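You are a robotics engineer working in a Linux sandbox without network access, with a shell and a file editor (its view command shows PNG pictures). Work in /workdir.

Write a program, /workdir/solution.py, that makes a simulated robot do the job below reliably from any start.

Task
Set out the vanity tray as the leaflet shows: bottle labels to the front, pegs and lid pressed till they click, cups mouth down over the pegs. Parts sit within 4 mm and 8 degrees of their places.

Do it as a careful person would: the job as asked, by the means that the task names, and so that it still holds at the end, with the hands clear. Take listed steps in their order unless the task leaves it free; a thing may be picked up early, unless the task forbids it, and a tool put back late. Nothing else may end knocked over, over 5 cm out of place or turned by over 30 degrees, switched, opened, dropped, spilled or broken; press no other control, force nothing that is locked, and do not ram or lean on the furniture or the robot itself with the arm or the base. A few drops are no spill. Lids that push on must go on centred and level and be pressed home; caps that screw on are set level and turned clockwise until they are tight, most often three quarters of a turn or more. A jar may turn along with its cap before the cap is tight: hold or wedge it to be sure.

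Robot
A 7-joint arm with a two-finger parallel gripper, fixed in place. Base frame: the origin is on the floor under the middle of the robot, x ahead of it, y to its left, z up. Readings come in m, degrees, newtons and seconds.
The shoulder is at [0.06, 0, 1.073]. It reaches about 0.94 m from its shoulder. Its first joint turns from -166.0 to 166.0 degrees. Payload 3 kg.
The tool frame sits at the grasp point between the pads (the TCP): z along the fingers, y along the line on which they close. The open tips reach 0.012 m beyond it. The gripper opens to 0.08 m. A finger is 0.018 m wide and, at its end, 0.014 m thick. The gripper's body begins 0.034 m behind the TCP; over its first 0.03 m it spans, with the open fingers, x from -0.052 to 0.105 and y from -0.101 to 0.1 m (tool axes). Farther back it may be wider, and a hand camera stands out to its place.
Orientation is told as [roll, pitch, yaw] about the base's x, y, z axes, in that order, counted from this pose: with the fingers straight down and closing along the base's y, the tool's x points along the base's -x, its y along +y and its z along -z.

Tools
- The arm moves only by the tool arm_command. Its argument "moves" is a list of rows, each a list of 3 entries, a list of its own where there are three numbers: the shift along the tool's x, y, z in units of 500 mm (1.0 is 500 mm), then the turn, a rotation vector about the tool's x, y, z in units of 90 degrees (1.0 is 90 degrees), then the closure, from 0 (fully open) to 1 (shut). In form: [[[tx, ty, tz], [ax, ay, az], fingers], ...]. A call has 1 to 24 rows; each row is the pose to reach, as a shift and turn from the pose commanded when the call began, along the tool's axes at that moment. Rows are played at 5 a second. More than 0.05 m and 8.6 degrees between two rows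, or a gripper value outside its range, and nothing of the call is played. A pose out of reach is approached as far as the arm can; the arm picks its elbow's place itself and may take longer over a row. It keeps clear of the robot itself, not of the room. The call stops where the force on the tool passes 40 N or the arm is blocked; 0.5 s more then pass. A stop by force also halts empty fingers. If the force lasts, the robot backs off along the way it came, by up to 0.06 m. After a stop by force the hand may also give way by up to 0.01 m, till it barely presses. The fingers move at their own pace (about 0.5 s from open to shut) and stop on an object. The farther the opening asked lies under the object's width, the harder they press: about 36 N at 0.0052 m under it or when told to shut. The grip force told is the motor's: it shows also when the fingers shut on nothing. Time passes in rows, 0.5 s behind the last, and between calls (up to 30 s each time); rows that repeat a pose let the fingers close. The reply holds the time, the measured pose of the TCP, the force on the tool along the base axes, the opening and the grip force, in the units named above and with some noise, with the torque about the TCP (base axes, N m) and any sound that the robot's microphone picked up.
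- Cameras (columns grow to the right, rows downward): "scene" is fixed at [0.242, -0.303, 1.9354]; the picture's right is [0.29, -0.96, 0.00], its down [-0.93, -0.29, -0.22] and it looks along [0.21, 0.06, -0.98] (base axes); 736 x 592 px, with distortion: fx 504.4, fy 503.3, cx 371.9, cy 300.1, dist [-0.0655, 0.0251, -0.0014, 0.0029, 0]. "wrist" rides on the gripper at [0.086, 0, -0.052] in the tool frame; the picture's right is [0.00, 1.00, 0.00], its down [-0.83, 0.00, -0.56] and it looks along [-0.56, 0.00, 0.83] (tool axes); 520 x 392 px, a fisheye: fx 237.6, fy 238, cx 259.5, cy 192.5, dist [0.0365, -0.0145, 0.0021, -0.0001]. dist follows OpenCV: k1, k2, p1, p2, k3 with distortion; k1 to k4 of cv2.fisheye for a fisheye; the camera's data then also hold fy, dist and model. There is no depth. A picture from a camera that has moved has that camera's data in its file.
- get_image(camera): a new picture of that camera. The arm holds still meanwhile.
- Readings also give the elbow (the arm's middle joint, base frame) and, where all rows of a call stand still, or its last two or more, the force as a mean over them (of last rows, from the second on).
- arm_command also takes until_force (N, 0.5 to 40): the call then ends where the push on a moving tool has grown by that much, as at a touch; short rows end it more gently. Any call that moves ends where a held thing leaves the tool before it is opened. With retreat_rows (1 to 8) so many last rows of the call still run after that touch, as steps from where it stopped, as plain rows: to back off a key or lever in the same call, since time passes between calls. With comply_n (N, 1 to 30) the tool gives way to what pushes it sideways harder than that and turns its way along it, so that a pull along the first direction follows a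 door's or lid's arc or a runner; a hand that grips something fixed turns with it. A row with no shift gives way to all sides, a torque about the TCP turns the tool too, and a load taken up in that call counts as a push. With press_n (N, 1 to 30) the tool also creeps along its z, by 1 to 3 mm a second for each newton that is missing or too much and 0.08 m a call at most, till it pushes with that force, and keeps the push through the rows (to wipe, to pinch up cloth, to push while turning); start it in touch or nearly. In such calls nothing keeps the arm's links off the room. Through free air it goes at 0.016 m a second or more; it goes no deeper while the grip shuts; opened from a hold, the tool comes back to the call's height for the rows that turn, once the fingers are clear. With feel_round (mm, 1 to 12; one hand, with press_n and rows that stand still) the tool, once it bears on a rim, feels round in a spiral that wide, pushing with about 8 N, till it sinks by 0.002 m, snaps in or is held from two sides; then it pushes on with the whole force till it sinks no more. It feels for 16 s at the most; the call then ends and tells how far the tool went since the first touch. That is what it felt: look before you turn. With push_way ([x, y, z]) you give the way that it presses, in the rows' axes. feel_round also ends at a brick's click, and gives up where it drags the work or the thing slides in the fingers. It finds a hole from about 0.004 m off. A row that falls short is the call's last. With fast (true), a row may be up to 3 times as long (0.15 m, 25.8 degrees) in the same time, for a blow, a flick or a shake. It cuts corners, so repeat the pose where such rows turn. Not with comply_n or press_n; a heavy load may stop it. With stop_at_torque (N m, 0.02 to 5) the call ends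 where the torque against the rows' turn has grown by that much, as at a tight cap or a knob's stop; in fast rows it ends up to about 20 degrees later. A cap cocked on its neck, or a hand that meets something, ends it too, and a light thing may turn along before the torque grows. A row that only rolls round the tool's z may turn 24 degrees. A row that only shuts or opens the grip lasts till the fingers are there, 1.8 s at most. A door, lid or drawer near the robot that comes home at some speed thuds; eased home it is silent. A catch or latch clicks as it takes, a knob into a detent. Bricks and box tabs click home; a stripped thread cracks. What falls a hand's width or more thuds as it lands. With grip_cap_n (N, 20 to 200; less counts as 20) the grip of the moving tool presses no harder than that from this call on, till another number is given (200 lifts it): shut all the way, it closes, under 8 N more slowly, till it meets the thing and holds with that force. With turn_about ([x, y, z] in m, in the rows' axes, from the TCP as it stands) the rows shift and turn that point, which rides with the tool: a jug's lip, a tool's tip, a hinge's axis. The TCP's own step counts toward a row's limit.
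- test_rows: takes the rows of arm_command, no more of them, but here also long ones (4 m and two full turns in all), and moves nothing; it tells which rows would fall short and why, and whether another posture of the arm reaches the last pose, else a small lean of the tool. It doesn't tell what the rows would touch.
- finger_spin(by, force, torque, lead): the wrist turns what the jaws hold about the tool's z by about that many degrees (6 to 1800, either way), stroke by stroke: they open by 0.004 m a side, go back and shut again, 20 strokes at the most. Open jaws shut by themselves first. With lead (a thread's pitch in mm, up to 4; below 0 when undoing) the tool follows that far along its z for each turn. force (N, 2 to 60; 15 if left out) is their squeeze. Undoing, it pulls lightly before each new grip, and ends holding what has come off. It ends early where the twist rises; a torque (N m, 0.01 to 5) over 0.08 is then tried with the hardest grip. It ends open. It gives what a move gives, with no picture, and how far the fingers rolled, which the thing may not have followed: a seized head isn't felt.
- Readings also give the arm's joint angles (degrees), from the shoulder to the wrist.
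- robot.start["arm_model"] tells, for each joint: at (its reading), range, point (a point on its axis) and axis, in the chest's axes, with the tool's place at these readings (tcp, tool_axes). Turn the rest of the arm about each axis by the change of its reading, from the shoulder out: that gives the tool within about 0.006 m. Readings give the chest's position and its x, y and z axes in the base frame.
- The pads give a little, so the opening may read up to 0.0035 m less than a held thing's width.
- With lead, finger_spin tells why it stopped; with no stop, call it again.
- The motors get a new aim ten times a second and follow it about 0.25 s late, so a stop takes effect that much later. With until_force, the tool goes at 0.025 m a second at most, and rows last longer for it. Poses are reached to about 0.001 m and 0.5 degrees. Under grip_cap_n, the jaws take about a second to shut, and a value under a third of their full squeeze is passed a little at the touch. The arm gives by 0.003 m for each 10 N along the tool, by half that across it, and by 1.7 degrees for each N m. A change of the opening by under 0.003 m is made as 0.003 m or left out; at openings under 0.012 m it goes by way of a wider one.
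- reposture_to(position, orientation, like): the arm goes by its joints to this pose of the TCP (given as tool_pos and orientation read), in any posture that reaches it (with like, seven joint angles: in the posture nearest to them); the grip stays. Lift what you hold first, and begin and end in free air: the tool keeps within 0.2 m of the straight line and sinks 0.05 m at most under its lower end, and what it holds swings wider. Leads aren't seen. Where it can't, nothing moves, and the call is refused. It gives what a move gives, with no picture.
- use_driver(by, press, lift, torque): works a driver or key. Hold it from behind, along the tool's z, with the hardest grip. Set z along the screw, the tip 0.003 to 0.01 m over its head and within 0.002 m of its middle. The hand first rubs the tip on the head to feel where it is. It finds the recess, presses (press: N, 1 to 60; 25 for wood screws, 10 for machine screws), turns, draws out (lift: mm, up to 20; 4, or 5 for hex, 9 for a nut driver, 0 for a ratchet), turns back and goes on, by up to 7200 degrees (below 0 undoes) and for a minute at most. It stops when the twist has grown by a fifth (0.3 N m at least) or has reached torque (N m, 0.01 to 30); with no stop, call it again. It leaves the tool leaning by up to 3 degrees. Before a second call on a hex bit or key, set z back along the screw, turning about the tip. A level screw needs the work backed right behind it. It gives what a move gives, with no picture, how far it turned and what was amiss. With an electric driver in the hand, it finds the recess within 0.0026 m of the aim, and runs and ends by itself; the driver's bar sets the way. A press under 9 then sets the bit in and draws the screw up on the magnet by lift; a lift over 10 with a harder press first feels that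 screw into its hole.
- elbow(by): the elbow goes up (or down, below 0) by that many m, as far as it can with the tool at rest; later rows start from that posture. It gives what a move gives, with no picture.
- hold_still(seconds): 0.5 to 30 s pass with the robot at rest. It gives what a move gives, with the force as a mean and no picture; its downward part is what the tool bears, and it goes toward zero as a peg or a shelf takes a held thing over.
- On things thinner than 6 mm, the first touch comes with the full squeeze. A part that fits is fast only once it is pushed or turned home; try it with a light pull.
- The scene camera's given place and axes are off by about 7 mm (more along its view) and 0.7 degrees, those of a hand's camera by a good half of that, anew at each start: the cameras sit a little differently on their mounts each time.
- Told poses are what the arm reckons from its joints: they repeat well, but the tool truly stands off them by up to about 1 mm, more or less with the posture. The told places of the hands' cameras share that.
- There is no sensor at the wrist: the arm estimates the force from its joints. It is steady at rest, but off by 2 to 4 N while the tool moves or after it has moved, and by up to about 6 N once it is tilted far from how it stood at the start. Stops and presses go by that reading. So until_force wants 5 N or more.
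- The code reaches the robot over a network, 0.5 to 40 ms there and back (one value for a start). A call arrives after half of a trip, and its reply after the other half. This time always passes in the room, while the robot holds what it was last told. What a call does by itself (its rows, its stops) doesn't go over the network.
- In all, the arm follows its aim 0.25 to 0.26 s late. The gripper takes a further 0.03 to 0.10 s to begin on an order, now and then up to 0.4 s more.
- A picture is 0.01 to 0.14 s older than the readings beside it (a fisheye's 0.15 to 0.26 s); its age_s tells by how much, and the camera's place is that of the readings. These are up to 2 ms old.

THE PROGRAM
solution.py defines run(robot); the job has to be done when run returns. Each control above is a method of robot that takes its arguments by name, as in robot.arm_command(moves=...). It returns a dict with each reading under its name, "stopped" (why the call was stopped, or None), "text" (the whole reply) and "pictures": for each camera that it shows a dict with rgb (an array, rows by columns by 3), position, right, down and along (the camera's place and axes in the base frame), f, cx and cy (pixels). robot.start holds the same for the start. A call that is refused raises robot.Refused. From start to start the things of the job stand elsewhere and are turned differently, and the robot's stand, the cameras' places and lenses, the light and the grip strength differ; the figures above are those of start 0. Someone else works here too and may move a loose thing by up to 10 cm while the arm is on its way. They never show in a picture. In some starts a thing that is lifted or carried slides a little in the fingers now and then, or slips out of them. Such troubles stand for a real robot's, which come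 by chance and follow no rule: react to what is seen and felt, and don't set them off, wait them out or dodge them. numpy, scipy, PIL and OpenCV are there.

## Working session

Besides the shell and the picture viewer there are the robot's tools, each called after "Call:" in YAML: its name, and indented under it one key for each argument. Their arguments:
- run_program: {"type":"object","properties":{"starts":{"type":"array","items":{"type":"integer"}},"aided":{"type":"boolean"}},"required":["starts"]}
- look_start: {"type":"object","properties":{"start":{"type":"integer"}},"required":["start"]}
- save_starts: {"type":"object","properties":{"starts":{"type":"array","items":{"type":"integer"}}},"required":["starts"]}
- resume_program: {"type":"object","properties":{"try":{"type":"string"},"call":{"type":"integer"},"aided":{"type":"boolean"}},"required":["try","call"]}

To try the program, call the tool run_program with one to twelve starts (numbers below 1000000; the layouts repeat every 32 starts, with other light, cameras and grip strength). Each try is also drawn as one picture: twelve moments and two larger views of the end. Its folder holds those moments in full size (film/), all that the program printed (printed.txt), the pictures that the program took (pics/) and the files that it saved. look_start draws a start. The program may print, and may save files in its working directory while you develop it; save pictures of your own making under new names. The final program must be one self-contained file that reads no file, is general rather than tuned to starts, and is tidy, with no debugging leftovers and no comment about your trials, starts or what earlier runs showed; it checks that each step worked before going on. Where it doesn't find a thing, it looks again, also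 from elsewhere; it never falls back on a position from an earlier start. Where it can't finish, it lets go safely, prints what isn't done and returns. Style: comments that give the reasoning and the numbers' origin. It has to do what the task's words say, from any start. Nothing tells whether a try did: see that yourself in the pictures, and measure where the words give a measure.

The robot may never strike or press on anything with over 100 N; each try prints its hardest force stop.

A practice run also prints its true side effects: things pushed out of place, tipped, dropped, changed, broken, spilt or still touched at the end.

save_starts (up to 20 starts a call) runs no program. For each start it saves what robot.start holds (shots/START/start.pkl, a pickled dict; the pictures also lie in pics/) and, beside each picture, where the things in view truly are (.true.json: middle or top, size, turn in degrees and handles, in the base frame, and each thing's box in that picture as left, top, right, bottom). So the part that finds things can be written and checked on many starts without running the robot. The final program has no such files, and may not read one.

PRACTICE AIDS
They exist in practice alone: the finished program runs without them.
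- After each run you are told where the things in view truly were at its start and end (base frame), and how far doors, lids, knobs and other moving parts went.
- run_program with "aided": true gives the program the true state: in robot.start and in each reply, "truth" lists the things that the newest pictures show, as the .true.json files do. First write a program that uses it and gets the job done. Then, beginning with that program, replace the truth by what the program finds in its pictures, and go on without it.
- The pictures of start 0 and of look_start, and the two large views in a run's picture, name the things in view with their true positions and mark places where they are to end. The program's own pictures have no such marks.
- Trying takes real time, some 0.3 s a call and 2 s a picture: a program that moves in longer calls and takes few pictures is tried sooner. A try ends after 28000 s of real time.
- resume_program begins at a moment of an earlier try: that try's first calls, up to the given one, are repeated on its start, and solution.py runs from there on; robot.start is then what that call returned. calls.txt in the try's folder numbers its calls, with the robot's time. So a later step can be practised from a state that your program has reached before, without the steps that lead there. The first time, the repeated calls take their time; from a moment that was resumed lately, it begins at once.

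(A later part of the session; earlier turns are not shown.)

```bash
cd /workdir && cat src/a_geom.py src/b_view.py src/c_parts.py
```

```text
from dataclasses import dataclass
from functools import cache, cached_property

import cv2
import numpy as np
from scipy.ndimage import gaussian_filter1d, grey_closing
from scipy.spatial import ConvexHull, Delaunay
from scipy.spatial.transform import Rotation

MM = 1e-3
DEG = np.pi / 180
UP = np.array([0.0, 0.0, 1.0])


# ----------------------------------------------------------------------------------------------
# Poses, as 4 x 4 matrices
# ----------------------------------------------------------------------------------------------

def pose(position=(0, 0, 0), axes=None):
    T = np.eye(4)
    T[:3, 3] = position
    if axes is not None:
        T[:3, :3] = axes
    return T


def rotation(vector):
    return cv2.Rodrigues(np.asarray(vector, float))[0]


def upright(x, y, z, yaw=0.0):
    return pose((x, y, z), rotation((0, 0, yaw)))


def inverse(T):
    return np.linalg.inv(T)


def transform(T, points):
    return np.asarray(points) @ T[:3, :3].T + T[:3, 3]


def shifted(T, shift):
    return pose(T[:3, 3] + shift, T[:3, :3])


def stepped(step):
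    """The pose that a shift and a rotation vector (six numbers) lead to."""
    return pose(step[:3], rotation(step[3:6]))


def nudged(T, step):
    """T after a small shift and turn in the base's axes, about its own origin."""
    return pose(T[:3, 3] + step[:3], rotation(step[3:6]) @ T[:3, :3])


def yaw_of(T):
    return np.arctan2(T[1, 0] - T[0, 1], T[0, 0] + T[1, 1])


def lean_of(T):
    return np.arccos(np.clip(T[2, 2], -1, 1))


def wrap(angle, period=2 * np.pi):
    return (angle + period / 2) % period - period / 2


def unit(vectors):
    return vectors / (np.linalg.norm(vectors, axis=-1, keepdims=True) + 1e-12)


def gap(A, B):
    """Distance and angle between two poses."""
    turn = Rotation.from_matrix(A[:3, :3].T @ B[:3, :3])
    return np.linalg.norm(A[:3, 3] - B[:3, 3]), turn.magnitude()


# ----------------------------------------------------------------------------------------------
# Shapes: convex solids (what hides and what collides) and edges (what a picture shows)
# ----------------------------------------------------------------------------------------------

def circle(radius, z, x=0.0, y=0.0, sides=32):
    angle = np.arange(sides) * 2 * np.pi / sides
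    return np.stack([x + radius * np.cos(angle), y + radius * np.sin(angle), np.full(sides, z)], 1)


def rectangle(length, width, z, x=0.0, y=0.0):
    signs = np.array([[-1, -1, 0], [1, -1, 0], [1, 1, 0], [-1, 1, 0]])
    return signs * [length / 2, width / 2, 0] + [x, y, z]


class Shape:
    """A thing's form. It is built in millimetres and kept in metres, with z up from its foot."""

    def __init__(self):
        self.solids = []                # (corners, face planes) of each convex piece
        self.points = np.zeros((0, 3))  # samples on its fixed edges ...
        self.tangents = np.zeros((0, 3))
        self.hollow = np.zeros(0, bool)  # ... and whether they rim a hollow, which looks darker
        self.cones = []                 # round walls, whose outline depends on the viewpoint

    def solid(self, *rings):
        corners = np.vstack(rings) * MM
        planes = np.unique(ConvexHull(corners).equations.round(6), axis=0)
        self.solids.append((corners, planes))
        return self

    def _edge(self, points, tangents, hollow):
        self.points = np.vstack([self.points, points * MM])
        self.tangents = np.vstack([self.tangents, unit(tangents)])
        self.hollow = np.append(self.hollow, np.full(len(points), hollow))
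        return self

    def line(self, a, b, hollow=False, spare=2.5, spacing=3.0):
        """A straight edge. Its ends are spared, since corners are rounded and blurred."""
        a, b = np.array(a, float), np.array(b, float)
        length = np.linalg.norm(b - a)
        if length <= 2 * spare:
            return self
        along = np.linspace(spare, length - spare, int(np.clip(length / spacing, 2, 30)))
        return self._edge(a + np.outer(along / length, b - a), np.tile(b - a, (len(along), 1)), hollow)

    def outline(self, corners, **style):
        for a, b in zip(corners, np.roll(corners, -1, 0)):
            self.line(a, b, **style)
        return self

    def ring(self, radius, z, x=0.0, y=0.0, hollow=False):
        points = circle(radius, z, x, y, int(np.clip(2.2 * radius, 16, 56)))
        return self._edge(points, np.cross(UP, points - [x, y, z]), hollow)

    def box(self, length, width, height, foot=0.0, spare=2.5):
        low, high = rectangle(length, width, foot), rectangle(length, width, height)
        for a, b in zip(low, high):
            self.line(a, b, spare=spare)
        return self.solid(low, high).outline(low, spare=spare).outline(high, spare=spare)

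    def lathe(self, profile, rings=()):
        """A turned body through the given (radius, height) pairs; rings are its visible creases."""
        for (r0, z0), (r1, z1) in zip(profile, profile[1:]):
            if z1 > z0:
                self.solid(circle(r0, z0, sides=20), circle(r1, z1, sides=20))
                if z1 - z0 > 6:
                    self.cones.append(np.array([r0, z0, r1, z1]) * MM)
        for radius, z in rings:
            self.ring(radius, z)
        return self

    def edges(self, eye):
        """Edge samples (points, tangents, hollow) as seen from eye, all in the shape's own frame."""
        points, tangents = [self.points], [self.tangents]
        bearing, reach = np.arctan2(eye[1], eye[0]), np.hypot(eye[0], eye[1])
        for r0, z0, r1, z1 in self.cones:
            # Sight lines graze a cone where cos(angle) = its radius at eye level / the eye's reach.
            level = r0 + (r1 - r0) * (eye[2] - z0) / (z1 - z0)
            if abs(level) < 0.95 * reach:
                share = np.linspace(0.08, 0.92, int(np.clip((z1 - z0) / (3 * MM), 3, 24)))[:, None]
                for angle in bearing + np.arccos(level / reach) * np.array([-1, 1]):
                    out = np.array([np.cos(angle), np.sin(angle), 0])
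                    a, b = r0 * out + z0 * UP, r1 * out + z1 * UP
                    points.append(a + share * (b - a))
                    tangents.append(np.tile(unit(b - a), (len(share), 1)))
        points = np.vstack(points)
        return points, np.vstack(tangents), np.pad(self.hollow, (0, len(points) - len(self.hollow)))

    def entry(self, starts, ends, grow):
        """The share of each segment at which it enters the shape, grown by so much (else inf)."""
        starts = np.broadcast_to(starts, ends.shape)
        span = ends - starts
        way = unit(span)
        first = np.full(len(ends), np.inf)
        for corners, planes in self.solids:
            middle = corners.mean(0)
            size = np.linalg.norm(corners - middle, axis=1).max() + abs(grow)
            to_middle = middle - starts
            passing = (to_middle ** 2).sum(1) - (to_middle * way).sum(1) ** 2
            near = np.flatnonzero(passing < size ** 2)
            if len(near):
                rate = span[near] @ planes[:, :3].T
                room = grow - planes[:, 3] - starts[near] @ planes[:, :3].T
                cut = room / np.where(rate == 0, 1e-12, rate)
                enter = np.maximum(np.where(rate < 0, cut, 0).max(1), 0)
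                leave = np.minimum(np.where(rate >= 0, cut, 1).min(1), 1)
                first[near] = np.minimum(first[near], np.where(enter < leave, enter, np.inf))
        return first

    def hides(self, eye, points, grow):
        return np.isfinite(self.entry(eye, points, grow))

    def corners(self):
        return np.vstack([corners for corners, _ in self.solids])

    @cache
    def skin(self, spacing):
        """Points all over the surface, about so far apart."""
        points = []
        for corners, _ in self.solids:
            for a, b, c in corners[ConvexHull(corners).simplices]:
                n = int(max(np.linalg.norm([a - b, b - c, c - a], axis=1)) / spacing) + 1
                i, j = np.array([(i, j) for i in range(n + 1) for j in range(n + 1 - i)]).T / n
                points.append(a + np.outer(i, b - a) + np.outer(j, c - a))
        points = np.vstack([self.corners()] + points)
        return points[np.unique(np.round(points / spacing), axis=0, return_index=True)[1]]


# ----------------------------------------------------------------------------------------------
# Pictures, and fitting shapes to their edges
# ----------------------------------------------------------------------------------------------

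class View:
    """One picture of the hand's camera, with the poses that the tool and the camera had."""

    def __init__(self, picture, tool, mount, opening):
        self.rgb = picture["rgb"].astype(np.float32)
        self.smooth = cv2.GaussianBlur(self.rgb, (0, 0), 0.6)
        self.tool, self.camera = tool, tool @ mount
        self.own = [(PALM, tool), (finger_shape(opening), tool)]    # what of the hand is in the way
        self.focal = np.array([picture["f"], picture.get("fy", picture["f"])])
        self.centre = np.array([picture["cx"], picture["cy"]])
        self.lens = picture["dist"]
        # The brightest fifth of any picture of the work is the white counter.
        some = self.smooth[::4, ::4].reshape(-1, 3)
        self.white = np.median(some[some.sum(1) >= np.percentile(some.sum(1), 80)], 0)

    @property
    def eye(self):
        return self.camera[:3, 3]

    def pixels(self, local):
        """Pixels of points given in the camera's frame, and whether they are in the picture."""
        x, y, z = local[..., 0], local[..., 1], local[..., 2]
        off_axis = np.sqrt(x * x + y * y) + 1e-9
        angle = np.arctan2(off_axis, z)
        k, a2 = self.lens, angle * angle
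        scale = angle * (1 + a2 * (k[0] + a2 * (k[1] + a2 * (k[2] + a2 * k[3])))) / off_axis
        u, v = x * scale * self.focal[0] + self.centre[0], y * scale * self.focal[1] + self.centre[1]
        rows, columns = self.rgb.shape[:2]
        # The fisheye's picture is a disc that goes black a little beyond 59 degrees.
        inside = (u > 3) & (v > 3) & (u < columns - 4) & (v < rows - 4) & (angle < 59 * DEG)
        return np.stack([u, v], -1), inside

    def project(self, points):
        return self.pixels(transform(inverse(self.camera), points))

    def sample(self, pixels, image=None, method=cv2.INTER_LINEAR):
        image = self.smooth if image is None else image
        if pixels.size == 0:
            return np.zeros(pixels.shape[:-1] + image.shape[2:], np.float32)
        grid = pixels.reshape(len(pixels), -1, 2).astype(np.float32)
        values = cv2.remap(image, grid, None, method, borderMode=cv2.BORDER_REPLICATE)
        return values.reshape(pixels.shape[:-1] + image.shape[2:])

    def tint(self, rgb):
        """Redness, blueness and log(brightness), all against the counter: free of cast and light."""
        level = (np.maximum(rgb, 0) + 6) / (self.white + 6)     # 6 damps the grain in the dark
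        top = level.max(-1, keepdims=True)
        return np.concatenate([(level[..., ::2] - level[..., 1:2]) / top, np.log(top)], -1)

    def clear(self, points, others=()):
        """Which points are in the picture with neither the robot nor the other things before them."""
        seen = self.project(points)[1]
        for shape, T, grow in [(s, T, 2 * MM) for s, T in self.own] + [(s, T, MM) for s, T in others]:
            back, index = inverse(T), np.flatnonzero(seen)
            seen[index] = ~shape.hides(transform(back, self.eye), transform(back, points[index]), grow)
        return seen

    def visible_edges(self, shape, T, others=()):
        """The shape's edge samples that show: own points, pixels, normals in the picture, hollow."""
        eye = transform(inverse(T), self.eye)
        points, tangents, hollow = shape.edges(eye)
        keep = ~shape.hides(eye, points, -0.4 * MM)
        keep[keep] = self.clear(transform(T, points[keep]), others)
        points, tangents, hollow = points[keep], tangents[keep], hollow[keep]
        pixels = self.project(transform(T, points))[0]
        along = unit(self.project(transform(T, points + 0.5 * MM * tangents))[0] - pixels)
        # Rims run anticlockwise seen from above, so this normal points out of the hollow.
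        return points, pixels, along[:, ::-1] * [-1, 1], hollow

    def steps(self, pixels, normals, hollow, reach):
        """Seeks a step in colour within reach of each pixel, along its normal: (offset, strength).

        Strength runs from 0 (no more than grain) to 1 (a clear edge)."""
        across = np.arange(-reach - 1, reach + 1.01, 0.5)
        along = normals[:, ::-1] * [1, -1]
        grid = (pixels[:, None, None] + across[:, None, None] * normals[:, None, None]
                + np.array([-1.5, 0, 1.5])[:, None] * along[:, None, None])
        profile = self.sample(grid, method=cv2.INTER_CUBIC).mean(2)
        slope = profile[:, 2:] - profile[:, :-2]
        size = np.where(hollow[:, None], slope.mean(2), np.sqrt((slope ** 2).mean(2)))
        before, middle, after = size[:, :-2], size[:, 1:-1], size[:, 2:]
        places = across[2:-2]
        merit = np.sqrt(np.maximum(middle, 0)) * np.exp(-0.5 * (places / reach) ** 2)
        merit *= (middle >= before) & (middle > after)
        best = (np.arange(len(pixels)), merit.argmax(1))
        bend = np.minimum(before[best] - 2 * middle[best] + after[best], -1e-6)
        offset = places[best[1]] + np.clip(0.25 * (before[best] - after[best]) / bend, -0.25, 0.25)
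        # The grain makes slopes of up to about 1.5 grey levels a pixel.
        strength = np.clip((middle[best] - 1.5) / 4, 0, 1) * (merit[best] > 0)
        return offset, strength


@dataclass
class Fit:
    step: np.ndarray      # the numbers that were sought
    spread: np.ndarray    # their standard deviations
    support: float        # the share of the visible edges that the pictures confirm
    count: int            # the number of visible edge samples


def fit_edges(shape, placing, sigma, reaches, others=()):
    """Finds the numbers that lay the shape's edges on those in the pictures.

    placing(numbers) gives a (view, camera pose, shape pose) for each picture; sigma tells how far
    each number may be from zero; reaches are the search widths in pixels, one for each round."""
    sigma = np.array(sigma, float)
    free = np.flatnonzero(sigma > 0)
    step = np.zeros(len(sigma))
    for reach in reaches:
        matches, strengths = [], []
        for view, camera, T in placing(step):
            # Seen from a camera that has moved, the shape is as if it had moved the other way.
            points, pixels, normals, hollow = view.visible_edges(
                shape, view.camera @ inverse(camera) @ T, others)
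            offset, strength = view.steps(pixels, normals, hollow, reach)
            matches.append((points, normals, (pixels * normals).sum(1) + offset))
            strengths.append(strength)
        strength = np.concatenate(strengths)

        def misses(numbers):
            return np.concatenate([
                (view.pixels(transform(inverse(camera) @ T, points))[0] * normals).sum(1) - found
                for (view, camera, T), (points, normals, found) in zip(placing(numbers), matches)])

        miss = misses(step)
        probes = np.diag(0.01 * sigma)[free]
        jacobian = np.stack([(misses(step + probe) - miss) / 0.01 for probe in probes], 1)
        change = np.zeros(len(free))
        for width in np.geomspace(0.6 * reach, max(0.2 * reach, 0.45), 6):
            weight = strength / (1 + ((miss + jacobian @ change) / width) ** 2) ** 2
            # Neighbouring samples err alike, so each counts as if it were 1 pixel uncertain.
            normal = jacobian.T @ (jacobian * weight[:, None]) + np.eye(len(free))
            change = -np.linalg.solve(normal, jacobian.T @ (weight * miss) + step[free] / sigma[free])
        step[free] += change * sigma[free]
    spread = np.zeros(len(sigma))
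    spread[free] = np.sqrt(np.diag(np.linalg.inv(normal))) * sigma[free]
    agree = strength * (np.abs(miss + jacobian @ change) < 0.8)
    return Fit(step, spread, agree.sum() / max(len(agree), 1), len(agree))


def fit_pose(shape, T, views, sigma, reaches, others=()):
    """Refines the pose of a shape at rest; sigma is for shifts and turns in the base's axes."""
    def placing(step):
        moved = nudged(T, step)
        return [(view, view.camera, moved) for view in views]

    fit = fit_edges(shape, placing, sigma, reaches, others)
    return nudged(T, fit.step), fit


# ----------------------------------------------------------------------------------------------
# The set. Sizes (mm) and colours were measured on the parts; fronts are towards their own -y.
# ----------------------------------------------------------------------------------------------

COUNTER = 0.74          # the counter's nominal height; the calibration measures it anew
TRAY_TOP, TRAY_FLOOR = 20, 10
CADDY_TOP, CELL_FLOOR = 62, 5
DISH_TOP, DISH_FLOOR = 22, 14
PEG_X = (93.8, 174.4)
BOTTLE_X = (-84.1, -39.1, 5.9, 50.9)
BACK_ROW, FRONT_ROW, SLOT = 40.1, -49.7, (144.1, -54.6)
# The caddy's cells: x, y, length, width.
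CELLS = {"yellow carton": (-23.2, -13.4, 42.5, 19), "pink carton": (23.2, -13.4, 42.5, 19),
         "teal kit": (-31.3, 12.6, 28.4, 19.6), "comb": (0, 12.6, 28.4, 15.7),
         "orange kit": (31.3, 12.6, 28.4, 19.6)}


def tray_shape():
    shape = Shape().solid(rectangle(440, 180, 0), rectangle(440, 180, TRAY_TOP))
    shape.outline(rectangle(438, 179, TRAY_TOP - 0.7), spare=12, spacing=12)
    rounds = [(30, -174, BACK_ROW), (25, 22.9, BACK_ROW)] + [(38.6, x, BACK_ROW) for x in PEG_X]
    for radius, x, y in rounds + [(15, x, FRONT_ROW) for x in BOTTLE_X]:
        shape.ring(radius, TRAY_TOP, x, y, hollow=True)
    for length, width, x, y in [(102.2, 60.2, -74, BACK_ROW), (84.2, 58.2, -164, FRONT_ROW),
                                (62, 4.7, *SLOT)]:
        shape.outline(rectangle(length, width, TRAY_TOP, x, y), hollow=True, spacing=4)
    return shape


def caddy_shape():
    foot, top = rectangle(99.6, 57.6, 0), rectangle(99.6, 57.6, CADDY_TOP)
    shape = Shape().solid(foot, top).outline(foot, spare=5).outline(top, spare=5)
    for x, y, length, width in CELLS.values():
        shape.outline(rectangle(length, width, CADDY_TOP, x, y), hollow=True)
    return shape


def rack_shape():
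    shape = Shape().box(309, 49, 35, spare=5)
    for x in (-45, 12):                             # two cells that stay empty
        shape.outline(rectangle(41.5, 17.5, 35, x), hollow=True)
    return shape


def on_leaflet(*places):
    """Points of the sheet, which leans back by 30 degrees, from their x and their way up it."""
    return np.array([(x, up * np.cos(60 * DEG), 6.6 + up * np.sin(60 * DEG)) for x, up in places])


def leaflet_shape():
    face = on_leaflet((-210, 0), (210, 0), (210, 300), (-210, 300))
    return Shape().solid(face, rectangle(420, 170, 0, y=83)).outline(face, spacing=12)


def dispenser_shape():
    shape = Shape().lathe([(28.8, 0), (28.8, 115), (25, 127), (16, 138), (16, 152.5), (4, 152.5),
                           (4, 179), (11.7, 179), (11.7, 189.5)],
                          [(28.8, 1), (16, 152.5), (11.7, 179), (11.7, 189.5)])
    shape.solid(rectangle(6, 27, 183, y=-23), rectangle(6, 27, 188, y=-23))     # the spout
    for x in (-3, 3):
        shape.line((x, -12, 186.5), (x, -35, 186.5), spacing=1.5)
    return shape


def sign_shape():
    shape = Shape().box(60, 3, 80)
    for x in (-30, 30):     # seen edge on, as it is in the hand, only its ends tell where it is
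        for z in (0, 80):
            shape.line((x, -1.5, z), (x, 1.5, z), spare=0.9, spacing=0.7)
    return shape


def dish_shape():
    shape = Shape().solid(rectangle(82, 56, 0), rectangle(82, 56, DISH_FLOOR))
    for length, width, x, y in [(9, 56, -36.5, 0), (9, 56, 36.5, 0), (82, 9, 0, -23.5), (82, 9, 0, 23.5)]:
        shape.solid(rectangle(length, width, DISH_FLOOR, x, y), rectangle(length, width, DISH_TOP, x, y))
    for length, width, z in [(82, 56, 0), (81.5, 55.5, 21.5), (65, 39, 21)]:
        shape.outline(rectangle(length, width, z), spare=6)
    return shape


@dataclass
class Hold:
    """A way to take a part from above. At yaw 0 the fingers close along its y, the camera at -x."""
    width: float            # of the part between the pads
    tips: float             # how low the finger tips go on it
    yaws: tuple = tuple(range(0, 360, 15))
    x: float = 0
    slack: float = 0        # how far the hand may also be off that place, along the pads
    spare: float = 6        # between each open pad and the part
    cost: float = 0
    final: bool = True      # fit for seating the part, not only for setting it aside
    tilts: tuple = (0, 8, -8, 16, -16, 24, -24, 32, -32, 40, -40, 48, -48, 56, -56)


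ACROSS, LENGTHWISE = (0, 180), (90, 270)


@dataclass(eq=False)
class Kind:
    """What all parts of one sort share."""
    shape: Shape
    period: float           # the turn (degrees) after which its form is the same; 0 if it is round
    core: list              # inner points at which its colour shows from above
    holds: list = ()
    stands: bool = True     # whether it can be set aside on the bare counter
    squeeze: float = 200    # the most that the fingers may press it with (N); 200 is no limit
    dent: float = 0         # if even 20 N would crush it: how far the fingers may press it in
    alike: tuple = (0,)     # the turns (degrees) after which it looks nearly the same from afar


def along_x(z, *places):
    return [(x, 0, z) for x in places]


def round_z(radius, z):
    return circle(radius, z, sides=4).tolist()


def turned(profile, rings):
    return Shape().lathe(profile, rings)


TRAY = Kind(tray_shape(), 360, [])
LEAFLET = Kind(leaflet_shape(), 360,        # its colour is that of its darkest pictures
               on_leaflet((100, 36), (145, 36), (190, 36), (-15, 29), (55, 20), (-160, 136)))
RACK = Kind(rack_shape(), 360, along_x(34, -148, -74, -16, 148))
BLOCK = Kind(Shape().box(99.5, 39.5, 20), 180, along_x(20, -42, 0, 42))
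PEG = Kind(turned([(4.8, 0), (4.8, 6), (8, 6), (8, 58.3), (5.1, 61.4)],
                  [(4.8, 0), (8, 58.3), (5.1, 61.4)]), 0,
           along_x(52, -3, 3), [Hold(16, 42, slack=6)], stands=False)
CUP = Kind(turned([(36, 0), (36, 4), (34.3, 4), (26.3, 85.3)], [(26.3, 85.3), (33.6, 12.5)]), 0,
           round_z(14, 84), [Hold(59, 52, slack=5)], dent=4)
JAR = Kind(turned([(24, 0), (24, 55)], [(24, 0), (23.9, 55)]), 0, round_z(22, 54),
           [Hold(48, 37, slack=6), Hold(48, 44, cost=0.5)])
LID = Kind(turned([(20.5, 0), (20.5, 6), (23.8, 6), (23.8, 11.5), (8, 11.5), (8, 25.3)],
                  [(23.8, 11.5), (23.8, 7.3), (8, 25.3)]), 0, round_z(15, 10), [Hold(16, 13.5)])
CADDY = Kind(caddy_shape(), 360, along_x(CADDY_TOP - 1, -47, -15, 15, 47),
             [Hold(58, 44, ACROSS, slack=20), Hold(58, 52, ACROSS, slack=20, cost=1),
              Hold(58, 44, ACROSS, slack=42, cost=2, final=False)], alike=(0, 180))
CARTON = Kind(Shape().box(39.8, 16, 100), 180, along_x(100, -12, 0, 12),
              [Hold(16, 80, ACROSS, slack=12), Hold(40, 80, LENGTHWISE, cost=1),
               Hold(16, 90, ACROSS, slack=18, cost=2, final=False), Hold(40, 90, LENGTHWISE, slack=6, cost=2, final=False)], squeeze=20)
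KIT = Kind(Shape().box(26, 17, 190), 180, along_x(190, -6, 6), [Hold(17, 168, ACROSS)], stands=False, squeeze=20)
COMB = Kind(Shape().box(26, 13, 150), 180, along_x(120, -6, 6), [Hold(13, 131, ACROSS)], stands=False, squeeze=20)
DISPENSER = Kind(dispenser_shape(), 360, round_z(8, 152) + round_z(5, 188),
                 [Hold(23.4, 174, LENGTHWISE), Hold(23.4, 174, (70, 110, 250, 290), cost=0.5)],
                 alike=tuple(range(0, 360, 15)))
DISH = Kind(dish_shape(), 180, along_x(22, -37, -15, 15, 37),
            [Hold(9, 17, LENGTHWISE, x, slack=7, tilts=(0, 8, -8, 16, -16)) for x in (-36.5, 36.5)] + [Hold(56, 8, ACROSS, slack=22)])
SOAP = Kind(Shape().box(52.3, 30.5, 19.5, foot=1.2, spare=5), 180, along_x(20, -16, 0, 16),
            [Hold(54, 9.5, LENGTHWISE, slack=7), Hold(34, 9.5, ACROSS, slack=15)])
# A bottle is seated with the camera before its label, so that the label's way can be measured.
BOTTLE = Kind(turned([(14, 0), (14, 63), (10.4, 67), (10.4, 83.5)], [(13.9, 0.5), (10, 83.5)]), 0, round_z(3, 82),
              [Hold(20, 68, (90,), spare=4), Hold(20, 68, (75, 105), spare=4, cost=0.5),
               Hold(20, 68, (60, 120), spare=4, cost=2), Hold(20, 68, final=False)])
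SIGN = Kind(sign_shape(), 180, along_x(74, -18, 0, 18), [Hold(3, 62, ACROSS)], stands=False)


@dataclass(eq=False)
class Thing:
    name: str
    kind: Kind
    colour: tuple = None    # as View.tint gives it
    home: tuple = None      # a part that comes in a holder: the holder's name, and x and z in it
    seat: tuple = None      # what it goes into: that thing's name, and x, y and z of its foot there
    depth: float = 10       # how far its foot goes under the rim of its seat
    turns: tuple = (0,)     # the ways (degrees) that it may face in its seat
    clicks: bool = False
    pose: np.ndarray = None
    host: "Thing" = None    # what it stands in now
    seated: bool = False
    failed: tuple = ()      # the grips that led to trouble
    label: np.ndarray = 0   # a bottle: the misfit of each turn of its label, from all pictures so far


@dataclass
class Place:
    """Where a part can stand: in the frame of the thing that holds it, or else on the counter."""
    local: np.ndarray
    host: Thing = None
    depth: float = 0        # how far (m) its foot goes under the host's rim

    @property
    def pose(self):
        return self.local if self.host is None else self.host.pose @ self.local


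WHITE = (0, -0.02, 0)


def make_things():
    """The furniture, and then the parts in the leaflet's order."""
    any_way, either = tuple(range(0, 360, 15)), (0, 180)

    def on_tray(x, y, z=TRAY_FLOOR):
        return "tray", x, y, z

    def in_caddy(name, kind, colour, home=None):
        return Thing(name, kind, colour, home and ("rack", home, 5),
                     ("caddy", *CELLS[name][:2], CELL_FLOOR), CADDY_TOP - CELL_FLOOR, either)

    sides = list(zip(("left", "right"), (-25, 25), PEG_X))
    bottles = [("shampoo", (0.35, -0.33, -0.1)), ("conditioner", WHITE),
               ("shower gel", (-0.36, -0.32, -0.4)), ("body lotion", (-0.21, 0.32, -0.2))]
    return {thing.name: thing for thing in [
        Thing("tray", TRAY), Thing("leaflet", LEAFLET, (0.03, -0.06, -0.9)),
        Thing("rack", RACK, (0.2, -0.24, -0.3)), Thing("peg block", BLOCK, (0.19, -0.2, -0.42)),
        *[Thing(f"{side} peg", PEG, (0.2, -0.5, -0.45), ("peg block", home, 14),
                on_tray(x, BACK_ROW, 4), 6, any_way, clicks=True) for side, home, x in sides],
        *[Thing(f"{side} cup", CUP, WHITE, seat=on_tray(x, BACK_ROW), turns=any_way)
          for side, _, x in sides],
        Thing("jar", JAR, (-0.1, -0.06, -0.6), seat=on_tray(22.9, BACK_ROW), turns=any_way),
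        Thing("lid", LID, (0.2, -0.21, -0.36), None, ("jar", 0, 0, 50), 6, any_way, clicks=True),
        Thing("caddy", CADDY, (0.01, -0.01, -1.5), seat=on_tray(-74, BACK_ROW)),
        in_caddy("yellow carton", CARTON, (0.08, -0.56, -0.15)),
        in_caddy("pink carton", CARTON, (0.25, 0.05, -0.12)),
        # With both kits beside it, in the rack or in the caddy, the hand can't get down to the comb.
        in_caddy("orange kit", KIT, (0.37, -0.3, -0.12), home=51),
        in_caddy("comb", COMB, (-0.05, -0.04, -0.7), home=85),
        in_caddy("teal kit", KIT, (-0.5, 0.12, -0.3), home=125),
        Thing("dispenser", DISPENSER, (0.03, -0.07, -1.8), seat=on_tray(-174, BACK_ROW)),
        Thing("dish", DISH, WHITE, seat=on_tray(-164, FRONT_ROW), turns=either),
        Thing("soap", SOAP, (0.12, 0.26, -0.2), None, ("dish", 0, 0, DISH_FLOOR), DISH_TOP - DISH_FLOOR, either),
        *[Thing(name, BOTTLE, colour, seat=on_tray(x, FRONT_ROW))
          for (name, colour), x in zip(bottles, BOTTLE_X)],
        Thing("sign", SIGN, (0.04, -0.07, -0.2), ("rack", -112, 5), on_tray(*SLOT))]}
```

```bash
cd /workdir && cat src/d_find.py src/e_arm.py
```

```text
# ----------------------------------------------------------------------------------------------
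# Finding things
# ----------------------------------------------------------------------------------------------

GONE, FOUND, SURE = 0.12, 0.2, 0.28


def note(*words):
    print(*words)


def likeness(tints, colour):
    """From 0 to 1. Shade and gloss change brightness a lot, and strong colours more than pale ones."""
    spread = 0.075 + 0.1 * np.hypot(*colour[:2])
    return np.exp(-0.5 * (((tints - np.float32(colour)) / np.float32([spread, spread, 0.55])) ** 2).sum(-1))


def colour_match(thing, T, views, others=()):
    """How well the pictures show the thing's colour, were it at T."""
    core = transform(T, np.reshape(thing.kind.core, (-1, 3)) * MM)
    match = [likeness(view.tint(view.sample(view.project(core[view.clear(core, others)])[0])), thing.colour)
             for view in views] if len(core) else [[1.0]]
    match = np.concatenate(match)
    return match.mean() if len(match) else 0.0


class Search:
    """Seeks upright things on a patch of the counter.

    The pictures are laid on level planes. On the plane at the height of a thing's top, that top
    shows in its true form and in the same place in all of them, while everything else blurs."""

    def __init__(self, views, frame, size, cell, others=()):
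        self.views, self.frame, self.cell, self.others = views, frame, cell, list(others)
        x, y = (np.arange(-side / 2, side / 2, cell) for side in size)
        self.grid = np.stack(np.meshgrid(x, y, 0.0), -1)[:, :, 0].astype(np.float32)
        self.planes = {}

    def plane(self, height):
        """At this height (mm): the edges, as doubled directions, and the tints."""
        if height not in self.planes:
            points = transform(self.frame, self.grid + height * MM * UP)
            total = np.full(points.shape[:2], 0.3, np.float32)
            edges, tints = np.zeros(total.shape, np.complex64), np.zeros(points.shape, np.float32)
            for view in self.views:
                sparse = points[1::3, 1::3]
                clear = view.clear(sparse.reshape(-1, 3), self.others).reshape(sparse.shape[:2])
                if not clear.any():
                    continue
                distance = np.linalg.norm(sparse - view.eye, axis=2)
                # A picture counts by the pixels that it spends on the place.
                weight = clear * (view.eye[2] - sparse[..., 2]).clip(0) / distance ** 3
                weight = cv2.resize(weight.astype(np.float32), points.shape[1::-1])
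                blur = 0.35 * self.cell * view.focal[0] / max(distance[clear].min(), 0.1)
                image = cv2.GaussianBlur(view.rgb, (0, 0), max(blur, 0.6))
                laid = view.sample(view.project(points)[0], image)
                slope = (cv2.Sobel(laid, -1, 1, 0) + 1j * cv2.Sobel(laid, -1, 0, 1)) / 8
                doubled = (slope ** 2).mean(2)
                edges += weight * doubled / (np.abs(doubled) + 5.0)     # 5: the grain's level
                tints += weight[..., None] * view.tint(laid)
                total += weight
            self.planes[height] = edges / total, tints / total[..., None]
        return self.planes[height]

    def candidates(self, thing, count, foot=0, turn=None):
        """The likeliest poses of the thing, best first: foot so high (mm), turned by up to turn."""
        kind, shape = thing.kind, thing.kind.shape
        crown = np.flatnonzero(~shape.hides(0.4 * UP, shape.points, -0.4 * MM)
                               & (np.abs(shape.tangents[:, 2]) < 0.1))
        crown = crown[::len(crown) // 90 + 1]
        points, tangents = shape.points[crown], shape.tangents[crown]
        core = np.reshape(kind.core, (-1, 3)) * MM
        size = np.linalg.norm(points[:, :2], axis=1).max()
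        turn = turn or kind.period * DEG / 2
        yaws = np.arange(-turn, turn, 1.5 * self.cell / size) if turn else [0.0]
        pad = int(size / self.cell) + 3
        rows, columns = self.grid.shape[:2]

        def padded(image):
            return np.pad(cv2.GaussianBlur(image.astype(np.float32), (0, 0), 0.7), pad)

        def window(image, point):
            column, row = np.rint(point[:2] / self.cell).astype(int) + pad
            return image[row:row + rows, column:column + columns]

        def levels(samples):
            return [3 * round((z / MM + foot) / 3) for z in samples[:, 2]]

        edge_levels, core_levels = levels(points), levels(core)
        edges = {z: (padded(self.plane(z)[0].real), padded(self.plane(z)[0].imag))
                 for z in set(edge_levels)}
        colours = {z: padded(likeness(self.plane(z)[1], thing.colour) ** 0.5) for z in set(core_levels)}
        best, best_yaw = np.full((rows, columns), -1.0, np.float32), np.zeros((rows, columns))
        for yaw in yaws:
            axes = rotation(yaw * UP).T
            score = np.zeros((rows, columns), np.float32)
            for point, (x, y, _), z in zip(points @ axes, tangents @ axes, edge_levels):
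                for image, factor in zip(edges[z], (y * y - x * x, -2 * x * y)):
                    cv2.scaleAdd(window(image, point), factor / len(points), score, score)
            if len(core):
                score *= sum(window(colours[z], point)
                             for point, z in zip(core @ axes, core_levels)) / len(core)
            best_yaw[score > best] = yaw
            best = np.maximum(best, score)
        peaks = np.argwhere((best == cv2.dilate(best, np.ones((7, 7), np.uint8))) & (best > 0.01))
        peaks = sorted(map(tuple, peaks), key=lambda at: -best[at])[:count]
        return [self.frame @ upright(*self.grid[at][:2], foot * MM, best_yaw[at]) for at in peaks]


ROUND_ABOUT = np.arange(0, 360, 2) * DEG


def label_misfit(bottle, T, view, others=(), fine=False):
    """For each turn of the label from the -y of T: how badly that would explain the picture.

    The wall is unrolled and compared with pale paper that reaches 62 degrees to either side. Its
    lines of centred print are finer marks, and the only ones on the white bottle."""
    normals = np.stack([np.sin(ROUND_ABOUT), -np.cos(ROUND_ABOUT), 0 * ROUND_ABOUT], 1)
    heights = np.arange(21.0, 57.0, 0.5)
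    wall = transform(T, (13.9 * normals[:, None] + heights[:, None] * UP) * MM)
    sight = view.eye - wall[:, len(heights) // 2]
    facing = (unit(sight) * (normals @ T[:3, :3].T)).sum(1)
    clear = view.clear(wall[:, 4::8].reshape(-1, 3), others).reshape(len(wall), -1).all(1)
    # A column counts by the square of the pixels that a degree of it takes up.
    weight = clear * (facing > (0.4 if fine else 0.25)) * (0.1 * facing / np.linalg.norm(sight, axis=1)) ** 2
    tints = view.tint(view.sample(view.project(wall)[0]))

    def compare(seen, half_width):
        apart = np.abs(wrap(ROUND_ABOUT[:, None] - ROUND_ABOUT)) / DEG
        return (np.clip((half_width - apart) / 6 + 0.5, 0, 1) - seen.clip(0, 1)) ** 2 @ weight

    if bottle.colour != WHITE and not fine:
        own = np.array(bottle.colour[:2])
        return 3 * compare(1.6 - 2 * np.median(tints[..., :2], 1) @ own / (own @ own), 62)
    # Print is darker than the blank paper over and under it, whatever the shading.
    ink = cv2.morphologyEx(cv2.GaussianBlur(tints[..., 2], (0, 0), 1.5), cv2.MORPH_BLACKHAT, np.ones((1, 19)))
    misfit = 0
    # The middle line is the name, which only on the white bottle is as wide as given here.
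    for height, half_width in [(50, 35), (27.5, 24)] + [(37.5, 47)] * (not fine):
        line = grey_closing(ink[:, np.abs(heights - height) < 2.6].max(1), 5, mode="wrap")
        misfit = misfit + compare((line - 0.02) / 0.06, half_width)
    return misfit


def caught(kind, place):
    """The poses in which a part can come to rest at its place without being properly in."""
    if kind is SIGN:        # it tips till it lies against the side of its slot
        return [place.pose @ stepped([0, 0, 0, lean * DEG, 0, 0]) for lean in (-15, -11, -7, 7, 11, 15)]
    half = kind.shape.corners()[:, :2].max(0)
    if half.min() < 15 * MM or not 0 < place.depth < 12 * MM:
        return []           # a slim part would fall either in or over
    poses = []
    for way in np.array([(1, 0, 0), (-1, 0, 0), (0, 1, 0), (0, -1, 0)]):    # the side that is up on the rim
        reach = half @ np.abs(way[:2])
        tipped = pose(-reach * way, rotation(np.cross(way, UP) * np.arcsin(place.depth / (2 * reach))))
        poses.append(place.pose @ tipped @ pose((reach + 2.5 * MM) * way))
    return poses


def least(misfit):
    """The index of the best turn. Where several fit alike, as on a side not yet seen, the middle one."""
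    return (gaussian_filter1d(misfit, 1, mode="wrap") + 0.02 * gaussian_filter1d(misfit, 20, mode="wrap")).argmin()


def face_label(bottle, views, others=()):
    """Adds these pictures to what is known of the label, and turns the bottle's pose to match."""
    misfit = bottle.label + sum(label_misfit(bottle, bottle.pose, view, others) for view in views)
    bottle.label = np.roll(misfit, -least(misfit))
    bottle.pose = bottle.pose @ upright(0, 0, 0, ROUND_ABOUT[least(misfit)])


class World:
    """What is known of where things are."""

    def __init__(self):
        self.things = make_things()
        self.tray = self.things["tray"]
        self.counter = COUNTER
        self.extent = None      # the part of the counter on which things were found
        self.carried = None

    def standing(self, *but):
        return [thing for thing in self.things.values()
                if thing.pose is not None and thing is not self.carried and thing not in but]

    def obstacles(self, *but):
        return [(thing.kind.shape, thing.pose) for thing in self.standing(*but)]

    def terrain(self, *but):
        return Terrain(self.obstacles(*but), self.counter)

    def put(self, thing, T):
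        """Sets a thing's pose, and with it those of all that stands in it."""
        for other in self.things.values():
            if other.host is thing and other.pose is not None and thing.pose is not None:
                self.put(other, T @ inverse(thing.pose) @ other.pose)
        thing.pose = T

    def seats(self, thing):
        host, *place = thing.seat
        return [Place(upright(*np.array(place) * MM, turn * DEG), self.things[host], thing.depth * MM)
                for turn in thing.turns]

    def in_seat(self, thing):
        """Whether the thing is where it belongs, by somewhat less than the task allows."""
        middle = thing.kind.shape.corners().mean(0)
        return any(np.linalg.norm(transform(thing.pose, middle) - transform(seat.pose, middle)) < 3.5 * MM
                   and (lean_of(thing.pose) if len(thing.turns) > 2 else gap(thing.pose, seat.pose)[1]) < 6 * DEG
                   for seat in self.seats(thing))

    def refine(self, thing, T, views, doubt=3 * MM):
        """Fits a resting thing that is within about doubt of T: its pose and a rating from 0 to 1."""
        kind, others = thing.kind, self.obstacles(thing)
        corners = transform(T, kind.shape.corners())
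        middle = (corners.min(0) + corners.max(0)) / 2
        views = sorted((view for view in views if view.project(corners)[1].any()),
                       key=lambda view: np.linalg.norm(view.eye - middle))[:7]
        if not views:
            return T, 0.0
        reach = np.clip(1.5 * doubt * views[0].focal[0] / np.linalg.norm(views[0].eye - middle), 3, 14)
        size = np.linalg.norm(corners[:, :2] - middle[:2], axis=1).max()
        turn = doubt / size if kind.period or lean_of(T) > 10 * DEG else 0
        # What can't stand by itself leans on its holder, in which it has play.
        lean = 0 if kind.stands and lean_of(T) < 2 * DEG else 1.5 * DEG
        T, fit = fit_pose(kind.shape, T, views, [doubt, doubt, 0.3 * MM, lean, lean, turn],
                          np.rint(np.geomspace(reach, 2, 4)), others)
        return T, fit.support * colour_match(thing, T, views, others) * min(fit.count / 30, 1)

    def vacant(self, thing, T):
        """Whether no other thing is known to be where this one would be."""
        inner = transform(T, thing.kind.shape.corners().mean(0)[None])
        kin = [other for other in self.things.values() if thing in (other, other.host) or other is thing.host]
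        return not any(shape.hides(transform(inverse(at), inner + MM), transform(inverse(at), inner), 0)[0]
                       for shape, at in self.obstacles(*kin))

    def best(self, thing, guesses, views, doubt=3 * MM):
        rated = [self.refine(thing, T, views, doubt) for T in guesses]
        return max(rated, key=lambda pair: pair[1], default=(None, 0.0))

    def missing(self, view, *but):
        """The things whose places this picture shows well, but not them."""
        gone = []
        for thing in self.standing(*but):
            others = self.obstacles(thing)
            core = transform(thing.pose, np.reshape(thing.kind.core, (-1, 3)) * MM)
            if (len(core) and np.linalg.norm(core.mean(0) - view.eye) < 0.33 and view.clear(core, others).mean() > 0.7
                    and len(view.visible_edges(thing.kind.shape, thing.pose, others)[0]) >= 30):
                rating = self.refine(thing, thing.pose, [view])[1]
                if rating < 0.25: note(f"   review {thing.name} {rating:.2f} at {np.linalg.norm(core.mean(0) - view.eye):.2f}", _n())
                if rating < GONE:
                    gone.append(thing)
        return gone

    def relocate(self, thing, views):
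        """Seeks a thing within 13 cm of where it was; tells whether it was found."""
        size = np.linalg.norm(thing.kind.shape.corners()[:, :2], axis=1).max()
        search = Search(views, upright(*thing.pose[:2, 3], self.counter), (0.28 + 2 * size,) * 2,
                        np.clip(size / 25, 2 * MM, 5 * MM), self.obstacles(thing))
        guesses = [thing.pose] + [T for T in search.candidates(thing, 8) if self.vacant(thing, T)]
        T, rating = self.best(thing, guesses, views, max(3 * MM, size / 40))
        note(f"   relocate {thing.name} {rating:.2f}", T is not None and (T[:3, 3] - thing.pose[:3, 3]) * 1000)
        if rating < SURE:
            return False
        if gap(T, thing.pose)[0] > 4 * MM:
            thing.host, thing.seated, thing.label = None, False, 0
        elif thing.kind is BOTTLE:
            T = pose(T[:3, 3], thing.pose[:3, :3])
        self.put(thing, T)
        if thing.kind is BOTTLE and not thing.seated:
            face_label(thing, views, self.obstacles(thing))
        return True

    def take_stock(self, views):
        """Finds all things that have no pose yet."""
        def settle(thing, guesses, doubt=3 * MM):
            T, rating = self.best(thing, [T for T in guesses if self.vacant(thing, T)], views, doubt)
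            if rating < 0.3: note("found", thing.name, round(rating, 2))
            if rating > FOUND:
                thing.pose = T

        leaflet = self.things["leaflet"]
        if leaflet.pose is None:    # it stands behind the tray, facing the front
            search = Search(views, self.tray.pose @ pose((0.1, 0.25, 0)), (1.0, 0.4), 5 * MM, self.obstacles())
            settle(leaflet, search.candidates(leaflet, 3, turn=35 * DEG), 8 * MM)
        # White things show faintly on the white counter, so they are sought once the rest is masked.
        for white in (False, True):
            search = Search(views, self.tray.pose @ pose((0, 0.03, 0)), (1.36, 0.66), 2.5 * MM, self.obstacles())
            for thing in self.things.values():
                if thing.pose is None and thing is not leaflet and (thing.colour == WHITE) == white:
                    if thing.home and self.things[thing.home[0]].pose is not None:
                        holder, x, z = thing.home
                        settle(thing, [self.things[holder].pose @ pose((x * MM, 0, z * MM))], 2 * MM)
                        thing.host = None if thing.pose is None else self.things[holder]
                    if thing.pose is None:
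                        settle(thing, search.candidates(thing, 10 if white else 4))
                    if thing.kind is BOTTLE and thing.pose is not None:
                        face_label(thing, views, self.obstacles(thing))


# ----------------------------------------------------------------------------------------------
# The arm
# ----------------------------------------------------------------------------------------------

FINGERS_DOWN = np.diag([-1.0, 1.0, -1.0])   # the tool's axes at orientation [0, 0, 0]
FULL_OPENING = 0.08
STRETCHED = 27 * DEG    # joint 4 where upper arm and forearm are in line
SWIVEL = 0.25           # the elbow's readiness to swing aside, which it must near a straight wrist


class Trouble(Exception):
    """A step did not go as planned; whoever asked for it looks again and tries anew."""


def tool_axes(yaw, tilt=0.0, roll=0.0):
    """Fingers down, then tilted so that the hand leans to its camera's side, then turned by yaw."""
    return Rotation.from_euler("xyz", [roll, -tilt, yaw]).as_matrix() @ FINGERS_DOWN


def tool_angles(T):
    roll, pitch, yaw = Rotation.from_matrix(T[:3, :3] @ FINGERS_DOWN).as_euler("xyz")
    return np.array([yaw, -pitch, roll])


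def finger_shape(opening):
    """Both fingers in the tool frame: pads with straight backs, on links that slant outwards."""
    shape, half = Shape(), opening / MM / 2
    for side in (-1, 1):
        def section(inner, outer, z, width=18.0):
            return rectangle(width, outer - inner, z, y=side * (half + (inner + outer) / 2))
        shape.solid(section(0, 14, 12), section(0, 15, -7))
        shape.solid(section(0, 15, -7), section(12, 26, -22, 21))
        shape.solid(section(12, 26, -22, 21), section(12, 26, -34, 21))
    return shape


def hand_shape(spare=0.0):
    """The hand without its fingers in the tool frame, larger by spare (mm) on all sides."""
    def section(x0, x1, width, z):
        return rectangle(x1 - x0 + 2 * spare, width + 2 * spare, z + spare, x=(x0 + x1) / 2)
    shape = Shape()
    shape.solid(section(-21, 21, 204, -34), section(-32, 32, 204, -100))    # body
    shape.solid(section(-52, 0, 36, -45), section(-52, 0, 36, -100))        # box on its back
    shape.solid(section(66, 108, 36, -38), section(66, 108, 36, -90))       # camera
    shape.solid(section(20, 80, 24, -62), section(20, 80, 24, -100))        # its bracket
    shape.solid(section(-45, 45, 200, -100), section(-45, 45, 200, -150))   # flange, grip, cable
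    return shape.solid(circle(46 + spare, -150, sides=12), circle(46 + spare, -290, sides=12))


# What of the hand its own camera sees: the underside of the body.
PALM = Shape().solid(rectangle(46, 204, -34), rectangle(50, 204, -60))


class Chain:
    """The arm's kinematics, for many poses at once, with the elbow up (joint 3 near zero)."""

    def __init__(self, start):
        model, chest = start["arm_model"], np.array(start["chest position"])
        self.at = np.radians(model["at"])
        self.low, self.high = np.radians(model["range"]).T
        self.points = np.array(model["point"]) + chest
        self.axes = unit(np.array(model["axis"], float))
        self.tool = pose(np.array(model["tcp"]) + chest, np.array(model["tool_axes"]).T)
        self.shoulder = self.points[1]

    def forward(self, joints):
        """Tool positions and axes, and a point on each joint's axis with its direction."""
        R, t = np.tile(np.eye(3), (len(joints), 1, 1)), np.zeros((len(joints), 3))
        points, axes = [], []
        for point, axis, angle in zip(self.points, self.axes, (joints - self.at).T):
            points.append(R @ point + t)
            axes.append(R @ axis)
            R = R @ Rotation.from_rotvec(np.outer(angle, axis)).as_matrix()
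            t = points[-1] - R @ point
        return R @ self.tool[:3, 3] + t, R @ self.tool[:3, :3], np.stack(points, 1), np.stack(axes, 1)

    def polar(self, positions):
        x, y = (positions[..., i] - self.shoulder[i] for i in (0, 1))
        return np.arctan2(y, x), np.hypot(x, y)

    def solve(self, tools):
        """Joint angles for these tool poses, and which of them are reached with room to spare."""
        bearing = self.polar(tools[:, :3, 3])[0]
        joints = np.tile(np.radians([0, 20, 0, 110, 0, 50, 0.0]), (len(tools), 1))
        joints[:, 0] = bearing
        joints[:, 6] = bearing - np.arctan2(-tools[:, 0, 1], tools[:, 1, 1])
        miss, busy = np.zeros(len(tools)), np.arange(len(tools))
        for _ in range(40):
            position, R, points, axes = self.forward(joints[busy])
            turn = Rotation.from_matrix(tools[busy, :3, :3] @ R.transpose(0, 2, 1)).as_rotvec()
            error = np.hstack([tools[busy, :3, 3] - position, 0.3 * turn])
            miss[busy] = np.linalg.norm(error, axis=1)
            J = np.concatenate([np.cross(axes, position[:, None] - points), 0.3 * axes], 2)
            J[:, 2] *= SWIVEL
            damped = J.transpose(0, 2, 1) @ J + (2e-5 + 0.01 * miss[busy, None, None]) * np.eye(6)
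            step = (J @ np.linalg.solve(damped, error[..., None]))[..., 0]
            step[:, 2] *= SWIVEL
            joints[busy] += step / np.maximum(1, np.abs(step).max(1) / 0.4)[:, None]
            joints[busy, 3] = joints[busy, 3].clip(STRETCHED + 3 * DEG, None)
            busy = busy[miss[busy] > 0.3 * MM]
            if not len(busy):
                break
        middle = (self.low + self.high) / 2
        joints = middle + wrap(joints - middle)
        room = np.minimum(joints - self.low, self.high - joints)
        return joints, (miss < 0.5 * MM) & (room.min(1) > 4 * DEG) & (room[:, 6] > 10 * DEG)

    def wrist_points(self, joints):
        """Points on the underside of the wrist housing and the forearm, taken as a row of balls."""
        _, _, points, axes = self.forward(joints)
        ball = np.vstack([circle(np.cos(a), -np.sin(a), sides=n)
                          for a, n in ((0, 12), (0.6, 10), (1.1, 6), (np.pi / 2, 1))])
        # How far back along the forearm, how far to its side, and the radius (m).
        balls = [(0, -0.01, 0.054), (0, 0.04, 0.056), (0, 0.085, 0.056), (0.06, 0.09, 0.045),
                 (0.13, 0.07, 0.045), (0.2, 0.02, 0.06), (0.27, 0, 0.062)]
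        return np.concatenate([(points[:, 5] - back * axes[:, 4] + side * axes[:, 5])[:, None]
                               + radius * ball for back, side, radius in balls], 1)


class Arm:
    """Moves the tool through poses given in the base frame, and takes the hand's pictures."""

    def __init__(self, robot):
        self.robot = robot
        self.chain = Chain(robot.start)
        self.state = robot.start
        self.opening = self.width       # what the fingers are asked for with the next rows
        self.clicked = False
        told = robot.start["pictures"]["wrist"]
        axes = Rotation.from_matrix(np.transpose([told["right"], told["down"], told["along"]]))
        self.mount = inverse(self.tool) @ pose(told["position"], axes.as_matrix())

    @property
    def tool(self):
        roll, pitch, yaw = np.radians(self.state["orientation"])
        return pose(self.state["tool_pos"], tool_axes(yaw, -pitch, roll))

    @property
    def joints(self):
        return np.radians(self.state["joint angles"])

    @property
    def width(self):
        return self.state["width"]

    @property
    def alarmed(self):
        """Whether the last call ended because the fingers felt nothing between them any more."""
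        return "left the tool" in (self.state["stopped"] or "")

    def look(self):
        # The camera's told pose and the tool's disagree by a millimetre or two. It is the tool
        # that has to get somewhere, so the camera's pose is reckoned from the tool's.
        picture = self.robot.get_image(camera="wrist")["pictures"]["wrist"]
        return View(picture, self.tool, self.mount, self.width)

    def command(self, rows, **options):
        self.state = self.robot.arm_command(
            moves=[[list(map(float, row[:3] / 0.5)), list(map(float, row[3:] / (90 * DEG))),
                    float(np.clip(1 - self.opening / FULL_OPENING, 0, 1))] for row in rows], **options)
        self.clicked |= any(sound in str(self.state.get("heard")) for sound in ("snap", "click"))

    def follow(self, poses, stride=0.045, **options):
        """Goes straight from pose to pose; tells whether it got to the last one unstopped."""
        path, last = [], self.tool
        for T in poses:
            distance, angle = gap(last, T)
            count = int(max(distance / stride, angle / (8.1 * DEG))) + 1
            turn = Rotation.from_matrix(last[:3, :3].T @ T[:3, :3]).as_rotvec()
            path += [pose(last[:3, 3] + share * (T[:3, 3] - last[:3, 3]),
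                          last[:3, :3] @ rotation(share * turn))
                     for share in np.arange(1, count + 1) / count]
            last = T
        path.append(last)   # a still row, so that the next picture, which is old, shows no motion
        for first in range(0, len(path), 24):
            # Rows count from the commanded pose. Counting them from the measured one instead
            # also takes out what the last move fell short by.
            steps = [inverse(self.tool) @ T for T in path[first:first + 24]]
            self.command([np.append(T[:3, 3], Rotation.from_matrix(T[:3, :3]).as_rotvec())
                          for T in steps], **options)
            distance, angle = gap(self.tool, path[first:first + 24][-1])
            if self.state["stopped"] or distance > 8 * MM or angle > 3 * DEG:
                return False
        return True

    def set_opening(self, opening, **options):
        self.opening = opening
        self.command([np.zeros(6)] * 2, **options)

    def rest(self, seconds):
        self.state = self.robot.hold_still(seconds=seconds)

    def drifted(self):
        """The posture that the plans assume here, if the arm has drifted far from it."""
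        joints, reached = self.chain.solve(self.tool[None])
        return joints[0] if reached[0] and np.abs(joints[0] - self.joints).max() > 20 * DEG else None

    def raise_elbow(self):
        """Mends the posture with the tool at rest."""
        if abs(self.joints[2]) > 15 * DEG and self.drifted() is not None:
            try:
                self.state = self.robot.elbow(by=0.3)
            except self.robot.Refused:
                pass    # it is as high as it gets

    def tidy_posture(self):
        """Mends the posture by way of the joints, which takes free air all round."""
        joints = self.drifted()
        if joints is not None:
            try:
                self.state = self.robot.reposture_to(
                    position=self.state["tool_pos"], orientation=self.state["orientation"],
                    like=np.degrees(joints).tolist())
            except self.robot.Refused:
                pass    # the posture that it has reaches this pose as well
```

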